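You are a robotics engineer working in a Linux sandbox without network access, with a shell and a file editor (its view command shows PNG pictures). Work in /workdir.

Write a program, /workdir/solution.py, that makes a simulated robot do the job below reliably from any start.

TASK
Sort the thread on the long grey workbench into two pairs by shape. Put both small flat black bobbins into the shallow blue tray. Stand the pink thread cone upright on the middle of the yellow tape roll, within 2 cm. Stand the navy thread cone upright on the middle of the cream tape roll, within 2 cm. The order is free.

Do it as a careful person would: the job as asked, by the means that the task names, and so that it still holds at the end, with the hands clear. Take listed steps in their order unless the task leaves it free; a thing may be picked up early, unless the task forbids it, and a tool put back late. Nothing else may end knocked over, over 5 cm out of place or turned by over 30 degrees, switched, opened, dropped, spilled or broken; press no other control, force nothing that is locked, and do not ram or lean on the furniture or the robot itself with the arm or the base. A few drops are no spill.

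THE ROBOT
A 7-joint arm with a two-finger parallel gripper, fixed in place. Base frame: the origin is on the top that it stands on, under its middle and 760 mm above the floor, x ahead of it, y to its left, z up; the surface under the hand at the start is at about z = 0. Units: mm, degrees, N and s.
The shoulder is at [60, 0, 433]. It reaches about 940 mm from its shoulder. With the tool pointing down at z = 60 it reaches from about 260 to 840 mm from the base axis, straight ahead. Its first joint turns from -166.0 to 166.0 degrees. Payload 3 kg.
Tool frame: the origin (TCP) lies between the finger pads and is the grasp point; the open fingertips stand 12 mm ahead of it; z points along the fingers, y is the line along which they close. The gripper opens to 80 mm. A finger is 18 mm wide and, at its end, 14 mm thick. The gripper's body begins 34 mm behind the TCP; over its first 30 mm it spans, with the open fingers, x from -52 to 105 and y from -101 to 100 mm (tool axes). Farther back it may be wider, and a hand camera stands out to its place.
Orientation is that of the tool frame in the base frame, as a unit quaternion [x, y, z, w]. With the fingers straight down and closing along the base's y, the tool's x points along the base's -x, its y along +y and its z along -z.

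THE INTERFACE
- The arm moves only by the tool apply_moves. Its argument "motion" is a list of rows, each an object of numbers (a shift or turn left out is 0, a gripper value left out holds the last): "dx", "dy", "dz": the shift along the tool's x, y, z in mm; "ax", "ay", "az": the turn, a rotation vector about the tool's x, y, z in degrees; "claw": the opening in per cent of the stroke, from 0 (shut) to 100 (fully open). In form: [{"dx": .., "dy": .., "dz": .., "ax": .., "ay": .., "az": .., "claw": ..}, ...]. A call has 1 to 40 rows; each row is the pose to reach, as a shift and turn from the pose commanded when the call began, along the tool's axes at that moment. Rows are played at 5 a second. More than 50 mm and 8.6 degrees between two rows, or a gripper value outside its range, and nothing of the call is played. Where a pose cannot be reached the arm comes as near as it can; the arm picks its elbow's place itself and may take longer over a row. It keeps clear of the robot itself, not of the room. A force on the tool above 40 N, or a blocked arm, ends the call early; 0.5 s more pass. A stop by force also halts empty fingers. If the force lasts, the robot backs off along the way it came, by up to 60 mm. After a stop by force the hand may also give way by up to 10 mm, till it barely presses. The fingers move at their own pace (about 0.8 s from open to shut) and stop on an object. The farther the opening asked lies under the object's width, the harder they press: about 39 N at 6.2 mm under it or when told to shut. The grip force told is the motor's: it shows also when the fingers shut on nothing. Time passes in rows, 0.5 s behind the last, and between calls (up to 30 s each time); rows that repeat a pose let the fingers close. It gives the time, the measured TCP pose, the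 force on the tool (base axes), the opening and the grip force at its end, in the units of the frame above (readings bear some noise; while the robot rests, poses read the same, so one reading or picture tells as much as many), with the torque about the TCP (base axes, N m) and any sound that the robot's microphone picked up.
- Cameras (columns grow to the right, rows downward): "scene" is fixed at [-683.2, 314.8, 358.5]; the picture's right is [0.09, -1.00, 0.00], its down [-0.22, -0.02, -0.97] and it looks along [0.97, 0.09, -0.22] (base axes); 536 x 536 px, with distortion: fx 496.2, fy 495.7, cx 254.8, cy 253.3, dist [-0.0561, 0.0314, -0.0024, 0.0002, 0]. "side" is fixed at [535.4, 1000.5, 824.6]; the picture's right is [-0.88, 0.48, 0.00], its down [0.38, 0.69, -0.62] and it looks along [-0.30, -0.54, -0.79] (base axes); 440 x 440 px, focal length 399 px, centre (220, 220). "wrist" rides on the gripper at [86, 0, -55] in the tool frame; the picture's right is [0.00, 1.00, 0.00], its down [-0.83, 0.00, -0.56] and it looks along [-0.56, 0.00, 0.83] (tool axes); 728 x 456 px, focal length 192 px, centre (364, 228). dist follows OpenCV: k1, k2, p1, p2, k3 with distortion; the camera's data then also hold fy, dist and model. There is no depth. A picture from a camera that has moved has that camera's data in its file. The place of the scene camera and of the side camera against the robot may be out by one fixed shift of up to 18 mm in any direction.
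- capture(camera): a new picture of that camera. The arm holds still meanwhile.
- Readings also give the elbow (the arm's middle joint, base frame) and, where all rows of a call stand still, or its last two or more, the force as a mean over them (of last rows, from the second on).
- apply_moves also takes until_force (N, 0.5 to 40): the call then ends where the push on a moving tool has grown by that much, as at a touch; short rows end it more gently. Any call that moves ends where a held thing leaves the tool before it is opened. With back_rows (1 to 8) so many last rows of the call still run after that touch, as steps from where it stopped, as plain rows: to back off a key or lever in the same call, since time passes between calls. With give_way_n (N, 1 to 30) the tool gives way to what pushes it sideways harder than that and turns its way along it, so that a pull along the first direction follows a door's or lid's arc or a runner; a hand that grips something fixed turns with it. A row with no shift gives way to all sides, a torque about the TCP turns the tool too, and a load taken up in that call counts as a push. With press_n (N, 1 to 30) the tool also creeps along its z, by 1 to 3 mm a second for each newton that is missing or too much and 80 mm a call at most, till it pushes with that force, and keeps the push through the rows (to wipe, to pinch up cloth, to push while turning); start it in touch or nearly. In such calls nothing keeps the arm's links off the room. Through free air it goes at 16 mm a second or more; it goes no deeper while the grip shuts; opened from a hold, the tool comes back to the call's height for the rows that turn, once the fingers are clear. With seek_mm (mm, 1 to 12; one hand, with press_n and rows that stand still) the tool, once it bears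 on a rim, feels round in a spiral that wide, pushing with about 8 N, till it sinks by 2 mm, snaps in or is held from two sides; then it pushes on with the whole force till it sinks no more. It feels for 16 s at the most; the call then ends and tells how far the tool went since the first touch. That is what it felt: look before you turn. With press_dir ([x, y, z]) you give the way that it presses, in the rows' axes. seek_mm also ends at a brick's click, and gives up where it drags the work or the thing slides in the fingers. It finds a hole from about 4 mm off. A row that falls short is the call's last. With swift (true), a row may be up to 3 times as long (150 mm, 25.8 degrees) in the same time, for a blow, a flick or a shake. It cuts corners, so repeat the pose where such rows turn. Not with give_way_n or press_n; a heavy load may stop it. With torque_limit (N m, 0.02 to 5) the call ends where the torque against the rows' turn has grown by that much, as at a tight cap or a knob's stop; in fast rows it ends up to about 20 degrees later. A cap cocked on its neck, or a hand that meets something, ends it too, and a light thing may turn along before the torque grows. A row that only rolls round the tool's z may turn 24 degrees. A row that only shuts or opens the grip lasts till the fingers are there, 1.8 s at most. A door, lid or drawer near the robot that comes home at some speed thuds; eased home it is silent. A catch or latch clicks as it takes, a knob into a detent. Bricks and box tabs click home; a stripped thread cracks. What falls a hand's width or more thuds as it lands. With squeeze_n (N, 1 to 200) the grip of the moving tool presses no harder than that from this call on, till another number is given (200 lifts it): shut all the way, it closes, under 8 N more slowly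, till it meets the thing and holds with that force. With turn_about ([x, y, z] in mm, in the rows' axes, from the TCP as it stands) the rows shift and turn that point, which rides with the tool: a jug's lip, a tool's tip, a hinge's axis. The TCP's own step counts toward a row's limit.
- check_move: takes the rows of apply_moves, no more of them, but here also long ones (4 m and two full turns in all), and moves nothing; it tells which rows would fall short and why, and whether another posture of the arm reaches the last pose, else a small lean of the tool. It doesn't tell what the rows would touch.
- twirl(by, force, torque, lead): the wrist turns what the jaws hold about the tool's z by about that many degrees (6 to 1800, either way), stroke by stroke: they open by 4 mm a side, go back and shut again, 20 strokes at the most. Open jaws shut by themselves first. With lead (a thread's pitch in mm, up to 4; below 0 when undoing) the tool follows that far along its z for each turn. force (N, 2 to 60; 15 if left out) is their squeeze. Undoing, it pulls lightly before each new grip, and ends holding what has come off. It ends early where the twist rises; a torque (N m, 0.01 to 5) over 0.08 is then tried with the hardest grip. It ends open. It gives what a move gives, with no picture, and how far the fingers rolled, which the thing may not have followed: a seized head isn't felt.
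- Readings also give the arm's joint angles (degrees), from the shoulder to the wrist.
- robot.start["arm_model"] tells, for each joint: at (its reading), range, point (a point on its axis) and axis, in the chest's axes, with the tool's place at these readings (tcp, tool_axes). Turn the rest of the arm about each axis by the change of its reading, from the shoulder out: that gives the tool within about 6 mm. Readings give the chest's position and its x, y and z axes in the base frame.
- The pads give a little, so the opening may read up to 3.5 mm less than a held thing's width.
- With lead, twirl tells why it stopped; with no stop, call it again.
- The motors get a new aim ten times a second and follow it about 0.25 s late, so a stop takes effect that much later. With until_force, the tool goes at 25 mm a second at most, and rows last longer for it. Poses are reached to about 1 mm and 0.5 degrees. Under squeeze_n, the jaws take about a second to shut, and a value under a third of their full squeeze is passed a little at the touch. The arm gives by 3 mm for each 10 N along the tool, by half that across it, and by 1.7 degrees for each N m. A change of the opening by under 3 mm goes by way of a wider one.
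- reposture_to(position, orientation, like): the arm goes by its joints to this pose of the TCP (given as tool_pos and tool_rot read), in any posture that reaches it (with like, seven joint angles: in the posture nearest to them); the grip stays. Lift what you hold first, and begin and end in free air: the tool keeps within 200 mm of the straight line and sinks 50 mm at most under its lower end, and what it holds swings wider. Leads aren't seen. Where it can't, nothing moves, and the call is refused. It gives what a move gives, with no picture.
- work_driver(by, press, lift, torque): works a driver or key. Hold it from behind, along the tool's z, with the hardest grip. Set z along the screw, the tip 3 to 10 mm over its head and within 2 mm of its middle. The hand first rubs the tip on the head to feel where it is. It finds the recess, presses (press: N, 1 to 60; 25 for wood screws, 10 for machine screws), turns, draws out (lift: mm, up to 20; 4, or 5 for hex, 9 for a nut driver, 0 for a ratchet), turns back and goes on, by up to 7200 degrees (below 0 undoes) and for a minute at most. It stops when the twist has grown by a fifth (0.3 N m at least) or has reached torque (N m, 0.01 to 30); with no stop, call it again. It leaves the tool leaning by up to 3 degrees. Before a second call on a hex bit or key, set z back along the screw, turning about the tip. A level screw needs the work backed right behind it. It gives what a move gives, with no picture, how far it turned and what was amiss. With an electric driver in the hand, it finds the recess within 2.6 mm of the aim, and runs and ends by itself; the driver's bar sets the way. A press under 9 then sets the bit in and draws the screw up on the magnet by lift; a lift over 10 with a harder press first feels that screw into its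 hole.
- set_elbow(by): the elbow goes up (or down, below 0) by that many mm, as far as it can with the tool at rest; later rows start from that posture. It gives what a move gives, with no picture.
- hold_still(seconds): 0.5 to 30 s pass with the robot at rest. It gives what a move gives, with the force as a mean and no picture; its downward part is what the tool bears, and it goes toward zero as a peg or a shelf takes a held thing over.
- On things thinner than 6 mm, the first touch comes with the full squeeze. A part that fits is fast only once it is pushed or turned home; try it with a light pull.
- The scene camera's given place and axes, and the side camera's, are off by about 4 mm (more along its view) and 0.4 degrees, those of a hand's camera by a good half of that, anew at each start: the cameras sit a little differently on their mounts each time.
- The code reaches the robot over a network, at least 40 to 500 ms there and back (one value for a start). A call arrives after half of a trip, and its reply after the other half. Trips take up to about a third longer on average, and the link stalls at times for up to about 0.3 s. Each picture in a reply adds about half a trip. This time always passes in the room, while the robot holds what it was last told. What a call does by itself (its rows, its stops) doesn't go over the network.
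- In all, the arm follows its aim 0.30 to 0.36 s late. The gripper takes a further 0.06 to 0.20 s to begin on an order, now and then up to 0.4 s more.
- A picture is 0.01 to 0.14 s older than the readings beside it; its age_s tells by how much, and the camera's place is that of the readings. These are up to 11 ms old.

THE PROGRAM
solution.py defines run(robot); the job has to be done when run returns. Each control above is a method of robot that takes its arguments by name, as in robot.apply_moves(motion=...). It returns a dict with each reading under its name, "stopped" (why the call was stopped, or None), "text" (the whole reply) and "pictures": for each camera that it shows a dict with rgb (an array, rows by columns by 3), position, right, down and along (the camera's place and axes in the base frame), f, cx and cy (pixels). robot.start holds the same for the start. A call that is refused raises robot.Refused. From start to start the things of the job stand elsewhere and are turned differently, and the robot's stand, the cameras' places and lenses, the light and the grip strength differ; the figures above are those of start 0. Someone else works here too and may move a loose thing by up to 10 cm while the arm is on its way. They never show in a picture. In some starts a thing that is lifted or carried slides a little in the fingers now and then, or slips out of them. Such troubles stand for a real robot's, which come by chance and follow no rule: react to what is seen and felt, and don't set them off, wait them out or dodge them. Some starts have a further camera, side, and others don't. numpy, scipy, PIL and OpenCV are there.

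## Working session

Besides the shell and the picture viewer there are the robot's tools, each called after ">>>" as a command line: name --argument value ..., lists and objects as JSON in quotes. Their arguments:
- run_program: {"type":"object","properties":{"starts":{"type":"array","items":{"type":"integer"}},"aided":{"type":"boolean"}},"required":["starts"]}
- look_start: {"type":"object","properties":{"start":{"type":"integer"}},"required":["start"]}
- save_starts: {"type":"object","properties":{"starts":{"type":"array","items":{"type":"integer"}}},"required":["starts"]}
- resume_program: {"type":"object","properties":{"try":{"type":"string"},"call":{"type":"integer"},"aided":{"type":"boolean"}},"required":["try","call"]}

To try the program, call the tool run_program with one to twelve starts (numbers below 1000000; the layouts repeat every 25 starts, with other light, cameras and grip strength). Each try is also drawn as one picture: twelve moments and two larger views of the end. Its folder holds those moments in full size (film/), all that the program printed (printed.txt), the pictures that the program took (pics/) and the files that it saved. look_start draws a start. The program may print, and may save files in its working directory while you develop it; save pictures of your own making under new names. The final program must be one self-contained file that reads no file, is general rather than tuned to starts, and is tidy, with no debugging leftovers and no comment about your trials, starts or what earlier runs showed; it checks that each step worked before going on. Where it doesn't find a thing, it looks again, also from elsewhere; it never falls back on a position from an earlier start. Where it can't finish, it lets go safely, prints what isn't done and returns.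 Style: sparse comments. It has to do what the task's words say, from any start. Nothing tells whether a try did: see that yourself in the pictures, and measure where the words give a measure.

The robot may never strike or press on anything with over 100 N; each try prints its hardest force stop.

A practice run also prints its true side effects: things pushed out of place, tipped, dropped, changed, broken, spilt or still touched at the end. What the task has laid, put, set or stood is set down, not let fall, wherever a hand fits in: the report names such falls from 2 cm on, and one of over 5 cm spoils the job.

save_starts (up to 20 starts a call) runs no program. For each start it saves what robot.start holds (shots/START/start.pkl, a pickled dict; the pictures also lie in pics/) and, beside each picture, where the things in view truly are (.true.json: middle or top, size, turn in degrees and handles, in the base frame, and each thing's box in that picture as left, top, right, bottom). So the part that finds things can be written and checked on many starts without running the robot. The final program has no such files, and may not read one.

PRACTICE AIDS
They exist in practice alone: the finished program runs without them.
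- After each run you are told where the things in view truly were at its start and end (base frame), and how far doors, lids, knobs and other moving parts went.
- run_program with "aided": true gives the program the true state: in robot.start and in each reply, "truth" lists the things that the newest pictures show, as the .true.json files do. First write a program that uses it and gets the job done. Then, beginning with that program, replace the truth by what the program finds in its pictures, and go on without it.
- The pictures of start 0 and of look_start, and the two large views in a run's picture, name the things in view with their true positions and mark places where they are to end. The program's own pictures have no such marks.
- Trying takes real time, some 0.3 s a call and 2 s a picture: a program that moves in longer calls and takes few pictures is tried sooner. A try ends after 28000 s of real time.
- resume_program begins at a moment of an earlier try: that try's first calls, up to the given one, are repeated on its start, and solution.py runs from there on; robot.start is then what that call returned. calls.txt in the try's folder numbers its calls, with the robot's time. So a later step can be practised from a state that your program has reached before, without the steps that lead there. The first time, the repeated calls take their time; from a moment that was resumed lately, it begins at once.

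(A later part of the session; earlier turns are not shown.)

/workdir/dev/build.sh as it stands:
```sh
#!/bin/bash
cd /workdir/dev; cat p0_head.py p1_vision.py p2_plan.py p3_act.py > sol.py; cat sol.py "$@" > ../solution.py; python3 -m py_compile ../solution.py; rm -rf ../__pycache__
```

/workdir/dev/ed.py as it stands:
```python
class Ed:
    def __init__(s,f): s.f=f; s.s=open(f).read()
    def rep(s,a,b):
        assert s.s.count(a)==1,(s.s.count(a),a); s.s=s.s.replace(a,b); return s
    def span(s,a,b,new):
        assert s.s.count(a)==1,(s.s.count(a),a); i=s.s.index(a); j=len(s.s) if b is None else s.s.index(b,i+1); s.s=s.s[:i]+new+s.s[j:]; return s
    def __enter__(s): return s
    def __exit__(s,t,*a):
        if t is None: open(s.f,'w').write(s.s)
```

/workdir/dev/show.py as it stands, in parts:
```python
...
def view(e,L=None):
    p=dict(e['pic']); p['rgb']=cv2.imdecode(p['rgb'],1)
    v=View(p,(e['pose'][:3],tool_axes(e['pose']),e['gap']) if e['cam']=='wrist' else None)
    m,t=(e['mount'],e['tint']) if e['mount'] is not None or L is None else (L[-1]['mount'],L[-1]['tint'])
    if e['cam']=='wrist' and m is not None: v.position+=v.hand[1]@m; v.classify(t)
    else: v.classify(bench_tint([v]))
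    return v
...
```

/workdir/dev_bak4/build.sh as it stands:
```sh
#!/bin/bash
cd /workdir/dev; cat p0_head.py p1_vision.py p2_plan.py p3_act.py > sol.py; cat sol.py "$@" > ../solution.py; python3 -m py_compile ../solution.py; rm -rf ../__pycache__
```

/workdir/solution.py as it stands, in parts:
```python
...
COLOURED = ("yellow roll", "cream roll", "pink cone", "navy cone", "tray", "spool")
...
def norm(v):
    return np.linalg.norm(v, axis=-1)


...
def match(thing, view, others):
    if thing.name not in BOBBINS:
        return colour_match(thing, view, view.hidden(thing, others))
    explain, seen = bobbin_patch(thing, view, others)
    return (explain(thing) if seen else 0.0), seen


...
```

```bash
cd /workdir/dev && cat p3_act.py
```

```text
# Acting

class Trouble(Exception):
    """A step did not work."""


class Arm:
    def __init__(self, robot):
        self.robot = robot
        self.read(robot.start)

    def read(self, reply):
        self.pose = pose_of(np.array(reply["tool_pos"], float), Rotation.from_quat(reply["tool_rot"]).as_matrix())
        self.gap = reply["finger_gap"]
        self.joints = reply["joint angles"]
        return reply["stopped"]

    @staticmethod
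    def rows(origin, poses):
        axes = tool_axes(origin)
        turns = Rotation.from_matrix(axes.T @ tool_axes(poses)).as_rotvec(degrees=True)
        for k in range(1, len(turns)):
            if norm(turns[k] - turns[k - 1]) > 180:
                turns[k] *= 1 - 360.0 / norm(turns[k])
        values = np.c_[(poses[:, :3] - origin[:3]) @ axes, turns]
        return [dict(zip(("dx", "dy", "dz", "ax", "ay", "az"), row)) for row in values.tolist()]

    def can_follow(self, path):
        for coarse in itertools.count(1):
            poses = between([self.pose] + path, 40.0 * coarse, 12.0 * coarse)
            if len(poses) <= 40:
                return "would fall short" not in self.robot.check_move(motion=self.rows(self.pose, poses))["text"]

    def play(self, path, step, **options):
        """Moves along a path; returns why it stopped early, or None."""
        origin, poses = self.pose, between([self.pose] + path, step, 7.0)
        while len(poses):
            turned = np.cumsum(norm(np.diff(np.vstack([origin, poses])[:, 3:], axis=0)))
            count = min(40, int(np.searchsorted(turned, 120.0)))
            stopped = self.read(self.robot.apply_moves(motion=self.rows(origin, poses[:count]), **options))
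            if stopped:
                return stopped
            origin, poses = poses[count - 1], poses[count:]
        return None

    def follow(self, path, step=36.0, **options):
        stopped = self.play(path, step, **options)
        if stopped or norm(self.pose[:3] - path[-1][:3]) > 8:
            raise Trouble(stopped or "the hand fell short of its aim")

    def touch_down(self, lowest):
        """Sinks gently till something takes the push; tells whether that happened."""
        return self.play([at_height(self.pose, lowest)], 1.6, until_force=3.0) is not None

    def trim_height(self, height):
        for _ in range(3):
            if abs(self.pose[2] - height) > 0.6:
                self.play([shifted(self.pose, 0.8 * (height - self.pose[2]) * UP)], 1.6, until_force=3.0)

    def set_gap(self, gap):
        if gap == 0 or abs(gap - self.gap) > 3:
            self.read(self.robot.apply_moves(motion=[{"claw": float(np.clip(gap / 0.8, 0, 100))}] * 2))

    def wait(self, seconds):
        self.read(self.robot.hold_still(seconds=seconds))

    @property
    def twist(self):
        """How far the upper arm or the forearm is rolled out of the plain posture."""
        return max(1.5 * abs(self.joints[2]), abs(self.joints[4]))

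    def by_joints(self, position, axes, joints):
        """Goes to a pose in about the given posture; False if the robot finds no way there."""
        try:
            reply = self.robot.reposture_to(position=position.tolist(), like=[float(angle) for angle in joints],
                                            orientation=Rotation.from_matrix(axes).as_quat().tolist())
        except self.robot.Refused:
            return False
        if self.read(reply):
            raise Trouble(reply["stopped"])
        return True

    def swing_to(self, pose):
        """High in free air, goes to a pose by the joints and takes the plain elbow-up posture there."""
        if self.pose[2] < 250:
            self.lift_by_joints(300.0)
        posture = [bearing(pose), 0, 0, 130, 0, 60, bearing(pose) - pose[3]]
        return self.pose[2] >= 250 and self.by_joints(pose[:3], tool_axes(pose), posture)

    def tool_at(self, joints):
        model = self.robot.start["arm_model"]
        origin, axes = np.array(self.robot.start["chest position"], float), np.eye(3)
        for angle, zero, point, axis in zip(joints, model["at"], model["point"], model["axis"]):
            spin = Rotation.from_rotvec(np.multiply(axis, angle - zero), degrees=True).as_matrix()
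            origin, axes = origin + axes @ (point - spin @ point), axes @ spin
        return origin + axes @ model["tcp"], axes @ np.transpose(model["tool_axes"])

    def lift_by_joints(self, height):
        """Raises the hand by the shoulder and the elbow alone, which also works with the wrist at its limits."""
        aim, (upper, wrist) = at_height(self.pose[:3], height), np.split(np.array(self.joints, float), [4])

        def cost(angles):
            return norm(self.tool_at(np.r_[angles, wrist])[0] - aim) ** 2 + norm(angles - upper) ** 2

        joints = np.r_[minimize(cost, upper, bounds=self.robot.start["arm_model"]["range"][:4]).x, wrist]
        self.by_joints(*self.tool_at(joints), joints)

    def unhook(self):
        """Frees a forearm that lies behind the stand's post."""
        for x, y, heading in ROUND_THE_POST:
            pose = np.array([x, y, 340.0, heading, 0.0, 0.0])
            for _ in range(3):
                if norm(self.pose[:3] - pose[:3]) > 15 and self.play([pose], 15.0):
                    raise Trouble("the arm met something beside the post")
        for joints in OVER_THE_BASE:
            self.by_joints(*self.tool_at(joints), joints)


class Job:
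    def __init__(self, robot):
        self.robot = robot
        self.arm = Arm(robot)
        self.things = {}
        self.pick_places = []
        self.tries = collections.Counter()
        self.load = None
        self.tint = None
        self.mount = None

    @property
    def area(self):
        """The part of the bench that is certain: between the stand and the places of the things."""
        places = [np.zeros(3)] + self.pick_places + [thing.middle for thing in self.things.values()]
        return cv2.convexHull(np.array(places, np.float32)[:, :2].copy())

    @property
    def carried(self):
        return in_room(self.load, self.arm.pose)

    def path_to(self, pose):
        return route(self.arm.pose, pose, round(self.arm.gap), list(self.things.values()), self.area, self.load)

    def travel(self, path):
        """Follows a path; stops and returns False if a cone slides down in the fingers."""
        if self.load is None or not self.load.is_cone:
            self.arm.follow(path, 36.0 if self.load is None else 20.0)
            self.check_load()
            return True
        # Wherever a cone that has slid would push something, the grip is checked before each step.
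        poses, gap = between([self.arm.pose] + path, 20.0, 6.5), self.arm.gap
        clear = clearances(poses, round(gap), list(self.things.values()), self.load.moved(-40.0 * self.load.axis))
        for leg in np.split(poses, 1 + np.flatnonzero(clear[1:, 2:].min(1) < 5.0)):
            self.arm.follow(list(leg), 22.0)
            self.check_load()
            slide = (gap - self.arm.gap) / TAPER
            if slide > 8.0:
                self.load = self.load.moved(-slide * self.load.axis)
                return False
        return True

    def try_to_reach(self, pose):
        clear = clearances(pose[None], round(self.arm.gap), list(self.things.values()), self.load)
        path = self.path_to(pose) if clear.min() > 8.0 else None
        return path is not None and self.arm.can_follow(path) and self.travel(path)

    def check_load(self):
        if self.load is not None and self.arm.gap < (36.0 if self.load.is_cone else 5.0):
            raise Trouble(f"the {self.load.name} slipped out of the fingers")

    def snap(self):
        picture = self.robot.capture(camera="wrist")["pictures"]["wrist"]
        view = View(picture, (self.arm.pose[:3], tool_axes(self.arm.pose), self.arm.gap))
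        if self.mount is not None:
            view.position += view.hand[1] @ self.mount
            view.classify(self.tint)
        return view

    def calibrate(self, views):
        self.tint = bench_tint(views)
        for view in views:
            view.classify(self.tint)
        self.mount = mount_error(views)
        for view in views:
            view.position += view.hand[1] @ self.mount
            view.mask_robot()

    def sightings(self, names):
        """Rough places of things, going by the fixed cameras."""
        places = []
        for camera in self.robot.start["pictures"]:
            if camera != "wrist":
                view = View(self.robot.capture(camera=camera)["pictures"][camera])
                view.classify(bench_tint([view]))
                found = [locate(name, [view], apart_from(self.things, name)) for name in names]
                places += [thing.middle for thing in found if thing is not None]
        return places

    def views_from(self, stations):
        """Wrist pictures from high poses, each given as (bearing, radius, height, turn of the hand)."""
        views = []
        for swing, radius, height, roll in stations:
            position = at_height(SHOULDER + radius * direction(swing), height)
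            pose = np.r_[position, swing + roll, 0.0, -20.0 if radius < 600 else -10.0]
            reached = self.try_to_reach(pose)
            if not views and (self.arm.twist > 60 or not reached):
                reached |= self.arm.swing_to(pose)
                if not reached and self.arm.twist > 60 and bearing(self.arm.pose) > 100:
                    self.arm.unhook()
                    reached = self.try_to_reach(pose)
            if reached:
                views.append(self.snap())
        return views

    def find(self, names, views):
        if not views:
            raise Trouble("no place to look from can be reached")
        if self.mount is None:
            self.calibrate(views)
        # New things are fitted twice, the second time knowing what covers them.
        for name in [name for name in names if name in COLOURED and name not in self.things] + list(names):
            if any(roll == name and self.is_done(cone) for cone, roll in ROLL_FOR.items()):
                continue
            old = self.things.pop(name, None)
            thing = locate(name, views, list(self.things.values()), old)
            if thing is not None:
                self.things[name] = thing

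    def missing(self):
        return [name for name in COLOURED[:-1] + BOBBINS if name not in self.things]

    def survey(self):
        """Finds everything from above, and looks from more places for what is missing."""
        self.rise()
        self.arm.set_gap(80.0)
        places = [thing.middle for thing in self.things.values()] or self.sightings(COLOURED) or [self.arm.pose[:3]]
        swing = np.clip(np.median(bearing(np.array(places))), -90, 90)
        views = self.views_from([(swing - 15, 400, 360, -10), (swing + 15, 400, 360, 10)])
        self.find(COLOURED + BOBBINS, views)
        if len(self.things) < 3:
            views += self.views_from([(swing, 320, 400, 0) for swing in (80, 40, 0, -40, -80)])
            self.find(COLOURED + BOBBINS, views)
        if self.things:
            far = np.mean(sorted((thing.middle for thing in self.things.values()), key=radius_of)[-3:], 0)
            radius = np.clip(radius_of(far), 480, 690)
            views += self.views_from([(bearing(far) + 8, radius, 320, 15), (bearing(far) - 8, radius, 320, -15)])
            self.find(COLOURED + BOBBINS, views)
        if self.missing():
            covers = [thing.middle for thing in self.things.values() if thing.height > 15]
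            for place in self.sightings(self.missing()) + covers:
                radius = np.clip(radius_of(place), 340, 700)
                closer = self.views_from([(bearing(place), radius, 270, roll) for roll in (60, 170)])
                if closer:
                    self.find(self.missing(), closer)
                if not self.missing():
                    break

    def see_load(self, view):
        cone = fit_in_hand(self.carried, view)
        if colour_match(cone, view, view.robot_mask)[0] < 0.5:
            raise Trouble(f"the {cone.name} is not seen in the hand")
        self.load = in_hand(cone, self.arm.pose)

    def look(self, target):
        """Updates the things from one wrist picture; tells whether the target is seen, hidden or gone."""
        view, state = self.snap(), GONE
        if self.load is not None and self.load.is_cone:
            self.see_load(view)
        held = [] if self.load is None else [self.carried]
        for name in sorted(self.things, key=lambda name: (name not in ROLL_FOR, name != target)):
            old, others = self.things[name], apart_from(self.things, name) + held
            if name != target and (norm(old.middle - view.position) > 420 or match(old, view, others)[1] < 0.7):
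                continue
            new = locate(name, [view], others, old)
            if new is None:
                continue
            if name == target:
                state = HIDDEN if new is old else SEEN
            if name == target or new.doubt < old.doubt or norm(new.middle - old.middle) > 4 + 2 * new.doubt:
                self.things[name] = new
        return state

    def look_around_for(self, target):
        here = self.arm.pose
        for side in (180, 90, -90, 0):
            pose = shifted(here, 75 * direction(here[3] + side) + 15 * UP)
            if self.try_to_reach(pose) and self.look(target) == SEEN:
                return
        raise Trouble(f"the {target} is no longer where it was")

    def rise(self):
        """Draws the empty hand straight up from between the things."""
        for height in (100.0, 150.0, 200.0):
            pose = at_height(self.arm.pose, height)
            if self.arm.pose[2] < height - 5 and arm_shape(pose[None])[0][0] > -4:
                self.arm.play([pose], 20.0)

    def approach(self, goal):
        """Brings the open hand above the best grasp that the arm can take, and returns that grasp."""
        thing = self.things[goal.name]
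        refused = []
        for _, grasp, end in plans(goal, self.things):
            if len(refused) == 12:
                break
            if any(norm(grasp[3:] - other[3:]) < 6 + len(refused) for other in refused):
                continue
            above = at_height(grasp, max(thing.top + 32.0, 100.0))
            path = self.path_to(above)
            onward = [grasp, above]
            if radius_of(np.linspace(grasp, end, 9)).min() > 330:
                onward += [shifted(end, 25.0 * UP), end]
            if path is not None and self.arm.can_follow(path + onward):
                self.travel(path[:-1])
                self.arm.set_gap(opening_for(thing))
                return grasp
            refused.append(grasp)
        return None

    def lose(self, name, reason):
        """Drops what is known of a thing, so that it is searched for afresh."""
        del self.things[name]
        raise Trouble(reason)

    def close_in(self, name, grasp, wary):
        """Lowers the fingers round a thing, looking at each stage; False if things have moved meanwhile."""
        planned = self.things[name]
        stages = [planned.top + 22.0, grasp[2]] if planned.is_cone else [95.0, grasp[2] + 30.0]
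        for stage, height in enumerate([h for h in stages if h < self.arm.pose[2] - 12] + [grasp[2]]):
            if self.look(name) == GONE and (wary or stage == 0):
                self.rise()
                if self.look(name) != SEEN:
                    self.lose(name, f"the {name} is no longer where it was")
                return False
            thing = self.things[name]
            aim = shifted(grasp, (thing.middle - planned.middle) * [1, 1, 0])
            tight = clearances(aim[None], opening_for(thing), apart_from(self.things, name)).min() < 0.5
            if norm(aim - grasp) > 8 or norm(thing.axis - planned.axis) > 0.15 or tight:
                self.rise()
                return False
            if norm(at_height(aim, height) - self.arm.pose) > 1.5:
                path = [at_height(aim, self.arm.pose[2]), at_height(aim, height)]
                if self.arm.play(path, 5.0, until_force=4.0) and self.arm.pose[2] > grasp[2] + 3.0:
                    self.lose(name, f"the hand met something on its way down to the {name}")
        return True

    def pick(self, make_goal):
        """Grips the goal's thing; returns False if there is no way to bring it there."""
        for attempt in range(5):
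            goal = make_goal()
            grasp = self.approach(goal)
            if grasp is None:
                return False
            if self.close_in(goal.name, grasp, wary=attempt < 2):
                break
        else:
            self.lose(goal.name, f"the {goal.name} did not stay in its place")
        thing = self.things[goal.name]
        if not thing.is_cone:
            self.arm.trim_height(grasp[2])
        self.arm.set_gap(0.0)
        low, high = (40.0, 54.0) if thing.is_cone else (6.0, 24.0)
        if not low < self.arm.gap < high:
            self.arm.set_gap(opening_for(thing))
            self.lose(goal.name, f"the fingers missed the {goal.name}")
        del self.things[goal.name]
        if self.arm.gap < 14.0:
            thing = Thing.lying(goal.name, thing.middle, self.arm.pose[3] + 90.0)
        self.load = in_hand(thing, self.arm.pose)
        self.load.foot[1] -= self.load.middle[1]
        self.pick_places.append(thing.middle)
        return True

    def carry(self, goal, blocked):
        """Brings the load to just above its goal; returns the pose at which to set it down."""
        ends, costs = goal.options(self.carried, self.arm.pose, list(self.things.values()))
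        costs += np.abs(ends[:, 3] - self.arm.pose[3]) / 400
        for spot in blocked:
            costs += 20.0 * ramp(norm(ends[:, :2] - spot), 30.0, 0.0)
        for end in ends[np.argsort(costs)][:10]:
            path = self.path_to(at_height(end, end[2] + (20.0 if self.load.is_cone else 28.0)))
            if path is not None and self.arm.can_follow(path + [end]):
                return end if self.travel(path) else self.carry(goal, blocked)
        raise Trouble(f"there is no way to set the {goal.name} down")

    def sink_to(self, end):
        """Lowers the load onto a spot till it touches; tells whether it did so at about the expected height."""
        height = max(self.arm.pose[2], end[2] + 7.0)
        self.arm.play([at_height(self.arm.pose, height), at_height(end, height), at_height(end, end[2] + 7.0)],
                      4.0, until_force=5.0)
        self.check_load()
        touched = self.arm.touch_down(end[2] - 6.0)
        self.check_load()
        return touched and abs(self.arm.pose[2] - end[2]) < 4.5

    def has_moved(self, planned, limit):
        return self.look(planned.name) == GONE or norm(self.things[planned.name].body() - planned.body()).max() > limit

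    def stands_alone(self):
        """Loosens the grip on a cone, and takes hold of it again if it leans."""
        self.arm.set_gap(self.arm.gap + 10.0)
        self.arm.wait(1.0)
        self.see_load(self.snap())
        cone, tcp = self.carried, self.arm.pose[:3]
        if cone.tilt < 4.5:
            return True
        off_axis = cone.foot + cone.axis * (tcp[2] - cone.foot[2]) / cone.axis[2] - tcp
        sideways = tool_axes(self.arm.pose)[:, 1]
        self.arm.follow([shifted(self.arm.pose, off_axis - sideways * (off_axis @ sideways))], 4.0)
        self.arm.set_gap(0.0)
        self.load = in_hand(cone, self.arm.pose)
        self.check_load()
        return False

    def seat(self, roll):
        """Stands the held cone level on the roll's middle; False if the roll has moved."""
        # The foot spans the hole only just, so it tips in unless it is well centred.
        slack = max(0.5, CONE_CORE[0][0] - HOLE[roll.name])
        trim, rest = np.zeros(3), None
        for attempt in range(20):
            spot = top_of(self.things[roll.name]) + trim
            miss, askew = self.carried.foot - spot, self.carried.tilt > 3.0
            if rest is None or askew or norm(miss) > 6:
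                level = set_downs(self.load.foot, self.load.axis, [spot], [self.arm.pose[3]])[0]
                touched = self.sink_to(level if askew else shifted(self.arm.pose, -miss))
                rest = self.arm.pose[2] if touched else None
            elif norm(miss[:2]) > slack + 0.04 * attempt:
                self.travel([at_height(shifted(self.arm.pose, -0.7 * miss), rest + 1.3)])
            elif self.stands_alone():
                return True
            else:
                trim, rest = trim + 1.5 * direction(angle_of(self.carried.axis)), None
                self.travel([shifted(self.arm.pose, 18.0 * UP)])
            if self.has_moved(roll, 12.0):
                return False
        raise Trouble(f"the {self.load.name} could not be centred on the {roll.name}")

    def lower(self, end, support):
        """Lowers the load onto its support or the bench; False if the support has moved or the spot is taken."""
        if support is not None and support.name in HOLE:
            return self.seat(support)
        self.sink_to(end)
        if self.arm.pose[2] > end[2] + (20.0 if self.load.is_cone else 8.0):
            return False
        return support is None or (not self.has_moved(support, 8.0)
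                                   and in_tray(self.carried.middle, self.things["tray"], 12.0))

    def release(self, gap):
        thing, self.load = self.carried, None
        self.arm.set_gap(gap)
        self.things[thing.name] = thing
        self.rise()

    def place(self, make_goal):
        seen_from_aside, blocked = False, []
        for _ in range(6):
            goal = make_goal()
            end = self.carry(goal, blocked)
            support = self.things.get(goal.support)
            if support is not None:
                state = self.look(support.name)
                if state == GONE or (state == HIDDEN and not seen_from_aside):
                    self.look_around_for(support.name)
                    seen_from_aside = True
                    continue
                planned, support = support, self.things[support.name]
                if norm(support.body() - planned.body()).max() > 8:
                    continue
                end = shifted(end, support.foot - planned.foot)
            if self.lower(end, support):
                self.release(goal.gap)
                return
            blocked.append(end[:2])
            self.travel([shifted(self.arm.pose, 28.0 * UP)])
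        raise Trouble(f"the {goal.name} could not be set down")

    def aside(self, name, upright, keep_off=None):
        """A goal on free bench within easy reach."""
        grid = np.mgrid[-210:900:30, -900:900:30, 0:1].reshape(3, -1).T.astype(float)
        grid = grid[depth_in(self.area, grid) >= 0]
        room = np.min([thing.distance(grid + 8 * UP) for thing in apart_from(self.things, name)], 0)
        merit = (np.minimum(room, 150) + 2 * np.minimum(depth_in(self.area, grid), 30)
                 - 0.4 * np.abs(radius_of(grid) - 560))
        if keep_off is not None:
            merit += np.minimum(norm(grid - keep_off), 260)
        return Goal(name, None, grid[np.argsort(-merit)[:6]], upright, 80.0 if name in ROLL_FOR else 36.0)

    def transfer(self, make_goal):
        if not self.pick(make_goal):
            return False
        self.place(make_goal)
        return True

    def move_aside(self, thing, keep_off=None):
        return self.transfer(lambda: self.aside(thing.name, thing.is_cone and thing.tilt < 20, keep_off))

    def make_room_for(self, name):
        """Where a thing can't go straight to its goal, moves it, or a cone in the way, to a handier place."""
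        places = [self.things[name].middle, self.things[ROLL_FOR.get(name, "tray")].middle]
        if self.move_aside(self.things[name]):
            return True
        pairs = [(norm(cone.middle - place), cone, place)
                 for cone in apart_from(self.things, name) if cone.is_cone for place in places]
        return any(self.move_aside(cone, place)
                   for distance, cone, place in sorted(pairs, key=lambda pair: pair[0]) if distance < 260)

    def let_go(self):
        """Ends with empty fingers, setting down what they still hold."""
        if self.load is None:
            return
        try:
            self.arm.wait(1.0)
            self.check_load()
            self.place(lambda: self.aside(self.load.name, self.load.is_cone and self.carried.tilt < 45))
        except (Trouble, self.robot.Refused):
            if self.load is not None and self.arm.gap > 5.0:
                self.arm.touch_down(13.0)
                self.release(opening_for(self.carried))
        self.load = None

    def is_done(self, name):
        thing, support = self.things.get(name), self.things.get(ROLL_FOR.get(name, "tray"))
        if thing is None or support is None:
            return False
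        if not thing.is_cone:
            return in_tray(thing.middle, support, 9.0)
        miss = thing.foot - top_of(support)
        return thing.tilt < 6.0 and norm(miss[:2]) < 10.0 and abs(miss[2]) < 8.0

    def open_jobs(self):
        return [name for name in BOBBINS + tuple(ROLL_FOR) if not self.is_done(name)]

    def ready_jobs(self):
        return [name for name in self.open_jobs()
                if name in self.things and ROLL_FOR.get(name, "tray") in self.things and self.tries[name] < 8]

    def try_job(self, name):
        self.tries[name] += 1
        if name in ROLL_FOR and self.things[name].tilt > 45:
            return self.transfer(lambda: self.aside(name, upright=True))
        if not self.transfer(lambda: Goal.final(name, self.things)):
            return False
        if self.look(name) == GONE or not self.is_done(name):
            raise Trouble(f"the {name} is not seen in its place")
        return True

    def work(self):
        """Does the open jobs, as far as that goes without a new survey; False if nothing can be moved."""
        while self.ready_jobs():
            order = sorted(best_order(self.ready_jobs(), self.things), key=lambda name: self.tries[name] // 3)
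            if not any(self.try_job(name) for name in order):
                return any(self.make_room_for(name) for name in order)
            if self.arm.twist > 90:
                break
        return True

    def run(self):
        idle = 0
        for _ in range(20):
            try:
                self.survey()
                if not self.open_jobs():
                    return
                if not self.ready_jobs() or not self.work():
                    idle += 1
                if idle == 2:
                    return
            except (Trouble, self.robot.Refused) as trouble:
                held = "" if self.load is None else f" with the {self.load.name}"
                print(f"Trouble{held}: {trouble}. Looking again.")
                self.let_go()


def run(robot):
    job = Job(robot)
    job.run()
    job.rise()
    for name in job.open_jobs():
        place = f"upright on the {ROLL_FOR[name]}" if name in ROLL_FOR else "in the tray"
        print(f"Not done: the {name} is not seen {place}.")
    if not job.open_jobs():
        print("Done: both bobbins lie in the tray and both cones stand on their rolls.")
```

```bash
cd /workdir/dev && cat p2_plan.py; cat t_nb.py
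```

```text
# Planning. A hand pose is (x, y, z, heading, lean, tilt): the wrist camera looks along the heading,
# the tilt turns the fingers toward it, and the lean turns them about it.

def tool_axes(pose):
    return turn("ZXY", pose[..., 3:] * [1, 1, -1] + [0, 0, 180])


def pose_of(position, axes):
    heading, lean, pitch = Rotation.from_matrix(axes).as_euler("ZXY", degrees=True).T
    heading = wrap(heading, bearing(position) - 135.0)
    return np.concatenate([position, np.stack([heading, lean, wrap(180.0 - pitch)], -1)], -1)


def at_height(pose, height):
    pose = pose.copy()
    pose[..., 2] = height
    return pose


def shifted(pose, shift):
    return pose + np.r_[shift, 0.0, 0.0, 0.0]


def in_hand(thing, pose):
    axes = tool_axes(pose)
    return Thing(thing.name, (thing.foot - pose[:3]) @ axes, axes.T @ thing.axes)


def in_room(thing, pose):
    axes = tool_axes(pose)
    return Thing(thing.name, pose[:3] + axes @ thing.foot, axes @ thing.axes)


def between(poses, step, twist):
    """Poses along the straight legs of a path, without its first."""
    path = []
    for start, end in zip(poses, poses[1:]):
        change = end - start
        count = int(max(1, np.ceil(norm(change[:3]) / step), np.ceil(norm(change[3:]) / twist)))
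        path.extend(np.linspace(start, end, count + 1)[1:])


def shell(low, high, spacing=11.0):
    lines = [np.linspace(a, b, int(np.ceil((b - a) / spacing)) + 1) for a, b in zip(low, high)]
    points = np.array(list(itertools.product(*lines)))
    return points[np.any((points == low) | (points == high), 1)]


@functools.lru_cache(None)
def hand_points(gap):
    """Points on the fingers, and on the body with its camera, in tool axes."""
    finger = np.vstack([shell((-9, gap / 2, -6), (9, gap / 2 + 14, 12), 7.0),
                        corners((-10, gap / 2 + 12, -17), (10, gap / 2 + 20, -17)),
                        corners((-11, gap / 2 + 12, -34), (11, gap / 2 + 26, -25))])
    palm = shell((-17, -101, -102), (17, 101, -34))
    palm = palm[np.isin(palm[:, 2], np.unique(palm[:, 2])[[0, 3, 5, -1]])]
    palm[:, 0] *= np.interp(palm[:, 2], (-102, -34), (1.6, 1.0))
    camera = shell((-14, -14, -14), (14, 14, 14), 14.0) @ turn("y", 34.0) + [88, 0, -67]
    return (np.vstack([finger, finger * [1, -1, 1]]),
            np.vstack([palm, camera, [[60, 0, -72], [42, 0, -80]], shell((-53, -16, -84), (-28, 16, -44), 16.0)]))


def arm_shape(poses):
    """How much reach is to spare at each pose, and balls that enclose the wrist and the forearm."""
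    upper, fore = 326.6, 392.8
    axes = tool_axes(poses)
    ahead = axes[..., 2]
    back = poses[:, :3] - 207.0 * ahead
    left = np.cross(back - SHOULDER, ahead)
    left /= norm(left)[:, None] + 1e-9
    wrist = back + 88.0 * np.cross(left, ahead)
    span = norm(wrist - SHOULDER)
    line = (wrist - SHOULDER) / span[:, None]
    at_wrist = np.arccos(np.clip((fore ** 2 + span ** 2 - upper ** 2) / (2 * fore * span), -1, 1))
    bend = np.degrees(np.arccos(np.clip((line * ahead).sum(1), -1, 1)) - at_wrist) - 12.1
    roll = poses[:, 3] - bearing(poses)
    spare = np.min([718.0 - span, span - 218.0, 2 * (bend + 29.0), 2 * (roll + 108.0), 2 * (207.0 - roll)], 0)
    to_elbow = np.cross(line, left) * np.sin(at_wrist)[:, None] - line * np.cos(at_wrist)[:, None]
    balls = [(poses[:, :3] + axes @ centre, size) for centre, size in
             (([0, 0, -135], 52), ([0, -55, -128], 36), ([0, 70, -108], 26), ([0, 0, -205], 60))]
    balls += [(wrist + up * to_elbow + side * left, size) for up, side, size in
              ((0, 0, 60), (0, 65, 58), (75, 85, 50), (150, 60, 60), (220, 0, 65))]
    return spare, np.stack([centre for centre, _ in balls], 1), np.array([size for _, size in balls], float)


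def clearances(poses, gap, things, load=None):
    """For each pose, the least distance from the bench, the robot's stand and each thing."""
    fingers, body = hand_points(gap)
    local = np.vstack([fingers, body] + ([] if load is None else [load.body(whole=True)[::4]]))
    _, centres, sizes = arm_shape(poses)
    points = np.concatenate([poses[:, None, :3] + local @ tool_axes(poses).transpose(0, 2, 1), centres], 1)
    sizes = np.r_[np.zeros(len(local)), sizes]
    xy, z = points[..., :2], points[..., 2]
    low = z - sizes
    bench = np.where(low[:, :len(fingers)].min(1) < -0.5, -1.0, low[:, len(fingers):].min(1))
    plate = corner_distance(box_distance(xy, PLATE[0, :2], PLATE[1, :2]), z - PLATE[1, 2])
    socket = corner_distance(box_distance(xy, np.array([-100, -95]), np.array([75, 95])), z - 210.0)
    column = np.where(z < 430.0, radius_of(points) - 78.0, np.inf)
    post = norm(xy - [-165.0, 165.0]) - 50.0
    distances = [np.min([plate, socket, column, post], 0)] + [thing.distance(points) for thing in things]
    return np.stack([bench] + [(distance - sizes).min(1) for distance in distances], 1)


def crowding(clear):
    penalty = 14.0 / np.clip(clear, 1.0, 50.0) - 14.0 / 50.0
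    return np.where(clear.min(-1) > 2.0, penalty.sum(-1), np.inf)


def pose_costs(poses, gap, things):
    """How awkward each pose is when come to from above; infinite if it can't be taken."""
    spare = np.minimum(arm_shape(poses)[0], arm_shape(at_height(poses, np.maximum(poses[:, 2] + 55, 100)))[0])
    able = spare > 0
    roll = poses[:, 3] - bearing(poses)
    costs = (8.0 / (np.clip(spare, 0, 40) + 3) + (poses[:, 5] / 40) ** 2 + (poses[:, 4] / 15) ** 2
             + 0.5 * np.abs(roll) / 180)
    costs[~able] = np.inf
    if able.any():
        costs[able] += crowding(clearances(poses[able], gap, things))
    return costs


def opening_for(thing):
    if thing.is_cone:
        return 80.0 if thing.tilt < 45 else 68.0
    return 36.0


def grasps(thing):
    """Hand poses that hold the thing between the pads."""
    if thing.is_cone:
        tilts = np.arange(-45, 46, 7.5) if thing.tilt < 20 else np.arange(-127.5, 128, 7.5)
        heading, tilt = np.array(list(itertools.product(np.arange(0, 360, 7.5), tilts))).T
        slope = np.radians(np.minimum(np.abs(tilt), 85.0))
        depth = np.maximum(52.0, 109.0 - (30.5 - 20.5 * np.sin(slope)) / np.cos(slope))
        lie = turn("ZY", [angle_of(thing.axis), thing.tilt])
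        axes = lie @ turn("ZY", np.c_[heading, 180.0 - tilt])
        keep = (axes[:, 2, 2] < -0.5) & (np.abs(axes[:, 2, 1]) < 0.4)
        return pose_of(thing.foot + depth[keep, None] * thing.axis, axes[keep])
    headings = np.arange(0, 360, 7.5) if thing.tilt < 45 else angle_of(thing.axis) + np.arange(0, 360, 90)
    holds = [(tilt, 0.0) for tilt in (0, -10, 10, -20, 20, -28, 28, -35, -40, -45)] + [(0, -4.0), (0, 4.0)]
    heading, tilt, off_centre = np.array([(heading, *hold) for heading in headings for hold in holds]).T
    sin, cos = np.sin(np.radians(tilt)), np.cos(np.radians(tilt))
    position = thing.middle + (off_centre - 2.0 * sin)[:, None] * direction(heading)
    position[:, 2] = thing.bottom + 12.2 * cos + 9.0 * np.abs(sin) + 1.3
    return pose_of(position, turn("ZY", np.c_[heading, 180.0 - tilt]))


def stance(thing, pose, upright):
    """In tool axes: the point of a held thing that is set on a spot, and the way that is up then."""
    if upright:
        point, up = thing.foot, thing.axis
    else:
        point, up = np.r_[thing.middle[:2], max(0.0, thing.bottom)], UP
    axes = tool_axes(pose)
    return (point - pose[:3]) @ axes, up @ axes


def set_downs(point, up, spots, headings):
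    pitch = np.degrees(np.arctan2(-up[0], up[2]))
    lean = np.degrees(np.arcsin(up[1]))
    axes = turn("ZXY", [(heading, lean, pitch) for heading in headings])
    return np.vstack([pose_of(spot - axes @ point, axes) for spot in spots])


class Goal:
    """Spots where a thing may be set down: on a support, or on the bench if that is None."""

    def __init__(self, name, support, spots, upright, gap):
        self.name, self.support, self.spots, self.upright, self.gap = name, support, spots, upright, gap

    @classmethod
    def final(cls, name, things):
        if name in ROLL_FOR:
            return cls(name, ROLL_FOR[name], [top_of(things[ROLL_FOR[name]])], True, 80.0)
        slots = [(x, y, TRAY_FLOOR) for x, y in ((-17, -9), (17, 9), (-17, 9), (17, -9), (0, -14), (0, 14),
                                                 (-30, 0), (30, 0))]
        return cls(name, "tray", things["tray"].placed(np.array(slots)), False, 29.0)

    def options(self, thing, pose, others):
        """The poses, best first, with their costs, at which a thing held like this can be set down."""
        poses = set_downs(*stance(thing, pose, self.upright), self.spots,
                          np.arange(0, 360, 7.5 if len(self.spots) == 1 else 15))
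        costs = pose_costs(poses, self.gap, others)
        load = in_hand(thing, pose)
        if self.support == "tray":
            middles = poses[:, :3] + tool_axes(poses) @ load.middle
            costs += 0.3 * crowding(np.stack([other.distance(middles) - 11.0 for other in others], 1))
        elif thing.is_cone and not self.upright:
            outward = ((tool_axes(poses) @ load.axis) * direction(bearing(poses))).sum(1)
            costs += 3.0 * (1.0 + outward)
        order = np.argsort(costs)[:np.isfinite(costs).sum()]
        return poses[order], costs[order]


def apart_from(things, name):
    return [thing for thing in things.values() if thing.name != name]


def plans(goal, things):
    """Ways to bring a thing to its goal, as (cost, grasp, set-down), the best first."""
    thing, others = things[goal.name], apart_from(things, goal.name)
    poses = grasps(thing)
    costs = pose_costs(poses, opening_for(thing), others)
    if not thing.is_cone:
        costs += 0.4 * norm(poses[:, :2] - thing.middle[:2])
    endings, found = {}, []
    for index in np.argsort(costs)[:np.isfinite(costs).sum()]:
        if found and len(endings) > 3 and costs[index] > min(plan[0] for plan in found) - 0.7 * min(
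                ending[1][0] for ending in endings.values() if len(ending[1])):
            break
        key = tuple(np.round(np.concatenate(stance(thing, poses[index], goal.upright)), 2))
        if key not in endings:
            endings[key] = goal.options(thing, poses[index], others)
        ends, end_costs = endings[key]
        if len(ends):
            found.append((costs[index] + end_costs[0], poses[index], ends[0]))
    return sorted(found, key=lambda plan: plan[0])


def best_order(names, things):
    """The order of the jobs in which the cones are least in the way."""
    @functools.lru_cache(None)
    def cost(name, standing):
        world = {**things, **{cone: Thing(cone, top_of(things[ROLL_FOR[cone]])) for cone in standing}}
        found = plans(Goal.final(name, world), world)
        return found[0][0] if found else 100.0

    def total(order):
        return sum(cost(name, frozenset(order[:k]) & frozenset(ROLL_FOR)) * (1 - 0.001 * k)
                   - 0.1 * k * names.index(name) for k, name in enumerate(order))

    return min(itertools.permutations(names), key=total) if len(names) > 1 else names


def depth_in(area, points):
    return np.array([cv2.pointPolygonTest(area, (float(x), float(y)), True) for x, y in points[:, :2]])


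def route(start, end, gap, things, area, load=None):
    """A path up, across and down to the end. A load stays low, over the bench and away from other things."""
    change = end - start
    vias = [shifted(pose, 80.0 * direction(angle_of(change) + k)) for pose in (start, end) for k in range(0, 360, 60)]
    vias += [shifted(start + change / 2, side * direction(angle_of(change) + 90.0)) for side in range(-180, 181, 60)]
    passed = [thing for thing in things if min(norm(thing.middle[:2] - p[:2]) for p in (start, end)) > 35]
    margins = np.full(2 + len(things), 10.0)
    least_spare = min(0.0, arm_shape(start[None])[0][0]) - 4.0
    queue, reached, ticket = [], set(), itertools.count()

    def risk(leg):
        poses = between([leg[0]] + leg, 18.0, 9.0)
        if arm_shape(poses)[0].min() < least_spare:
            return np.inf
        clear = clearances(poses, gap, things, load) - margins
        cost = np.inf if clear.min() < 0 else 0.3 * (ramp(clear, 14.0, 0.0) ** 2).sum()
        if load is None:
            return cost + 0.1 * ramp(depth_in(area, poses), -60, -120).sum() * (norm(leg[-1][:2] - end[:2]) > 1)
        middles = poses[:, :3] + tool_axes(poses) @ load.middle
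        return cost + 0.3 * ramp(depth_in(area, middles), 0, -60).sum() + sum(
            0.25 * ramp(thing.distance(at_height(middles, thing.middle[2])), 20 + load.height / 2, 0).sum()
            for thing in passed)

    def offer(cost, height, way, checked):
        if np.isfinite(cost):
            heapq.heappush(queue, (cost + norm(way[-1][:2] - end[:2]) / 300, next(ticket), cost, height, way, checked))

    margins[1] = min(margins[1], clearances(np.array([start, end]), gap, [], load)[:, 1].min() - 6.0)
    lowest = end[2] if load is not None else max(min(start[2], end[2]), 150.0 * (norm(change[:2]) > 15))
    for rise in (0, 12, 28, 45, 65, 95, 130, 170):
        first = at_height(start, max(lowest + rise, start[2]))
        offer(rise / (150 if load is None else 25), lowest + rise, [first], False)
    while queue:
        _, _, cost, height, way, checked = heapq.heappop(queue)
        node = (height, len(way) > 1, *way[-1])
        if node in reached:
            continue
        last = at_height(end, max(height, end[2]))
        if not checked:
            offer(cost + risk(way[-2:]), height, way, True)
        elif len(way) > 1 and np.array_equal(way[-1], last):
            return way + [end]
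        else:
            reached.add(node)
            for pose in [last] + [at_height(via, height) for via in vias]:
                offer(cost + 0.1 + norm(pose[:2] - way[-1][:2]) / 300, height, way + [pose], False)
    return None
from data import *
import time
I=[];N=0;T0=0;S=[0,0,0]
rng=np.random.default_rng(0)
for run in runs(sys.argv[1:]):
    for e in load(run):
        if e['cam']!='wrist' or 'look' not in e['stack']: continue
        T=things(e); v=view(e)
        for n in COLOURED:
            if n not in e['things'] or norm(T[n].middle-v.position)>300: continue
            o=apart_from(T,n); old=T[n]
            if match(old,v,o)[1]<0.7:
                t0=time.time(); t=locate(n,[v],o,old); T0+=time.time()-t0; N+=1
                if t is not None and t is not old and norm(t.middle-old.middle)>4+2*t.doubt:
                    I.append((v,t,'%s,%d %s\nd%.0f db%.0f s%.2f'%(run[9:],e['n'],n[:2],norm(t.middle-old.middle),t.doubt,match(t,v,o)[1]))); print(I[-1][2].replace('\n',' '),'%.2f'%match(t,v,o)[0])
            if norm((old.middle-e['pose'][:3])[:2])<130 and norm((old.middle-e['pose'][:3])[:2])>45 and e['load'] is None:
                fake=old.moved(rng.uniform(40,100)*direction(rng.uniform(0,360))); t=locate(n,[v],o,fake)
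                ok=t is not None and norm(t.middle-old.middle)<8 and norm(t.middle-fake.middle)>4+2*t.doubt
                S[0]+=1; S[1]+=ok; S[2]+=ok and match(fake,v,o)[1]>=0.7
print(N,len(I),'time %.0f'%T0,'fake moves, found new, found before',S)
if I: tile(I[:36],130)
```

```bash
cd /workdir && cp -r dev dev_bak5 && cd dev && python3 - <<'EOF'
from ed import Ed
with Ed('p3_act.py') as e:
    e.rep('''            if name != target and (norm(old.middle - view.position) > 420 or match(old, view, others)[1] < 0.7):
                continue
''','''            distance = norm(old.middle - view.position)
            in_view = distance < 420 and match(old, view, others)[1] > 0.7
            if not (name == target or in_view or (distance < 300 and name in COLOURED)):
                continue
''')
    e.rep('''            if name == target or new.doubt < old.doubt or norm(new.middle - old.middle) > 4 + 2 * new.doubt:
''','''            moved = norm(new.middle - old.middle) > 4 + 2 * new.doubt
            if name == target or moved or (in_view and new.doubt < old.doubt):
''')
EOF
./build.sh && awk 'length>120' ../solution.py; wc -l ../solution.py; tail -12 ../solution.py; grep -n "open(\|pickle\|truth\|harness" ../solution.py; md5sum ../solution.py; cp ../solution.py ../final_v3.py
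```

```text
1569 ../solution.py
                self.let_go()


def run(robot):
    job = Job(robot)
    job.run()
    job.rise()
    for name in job.open_jobs():
        place = f"upright on the {ROLL_FOR[name]}" if name in ROLL_FOR else "in the tray"
        print(f"Not done: the {name} is not seen {place}.")
    if not job.open_jobs():
        print("Done: both bobbins lie in the tray and both cones stand on their rolls.")
25e7a800892952badcf8b7296a324638  ../solution.py
```

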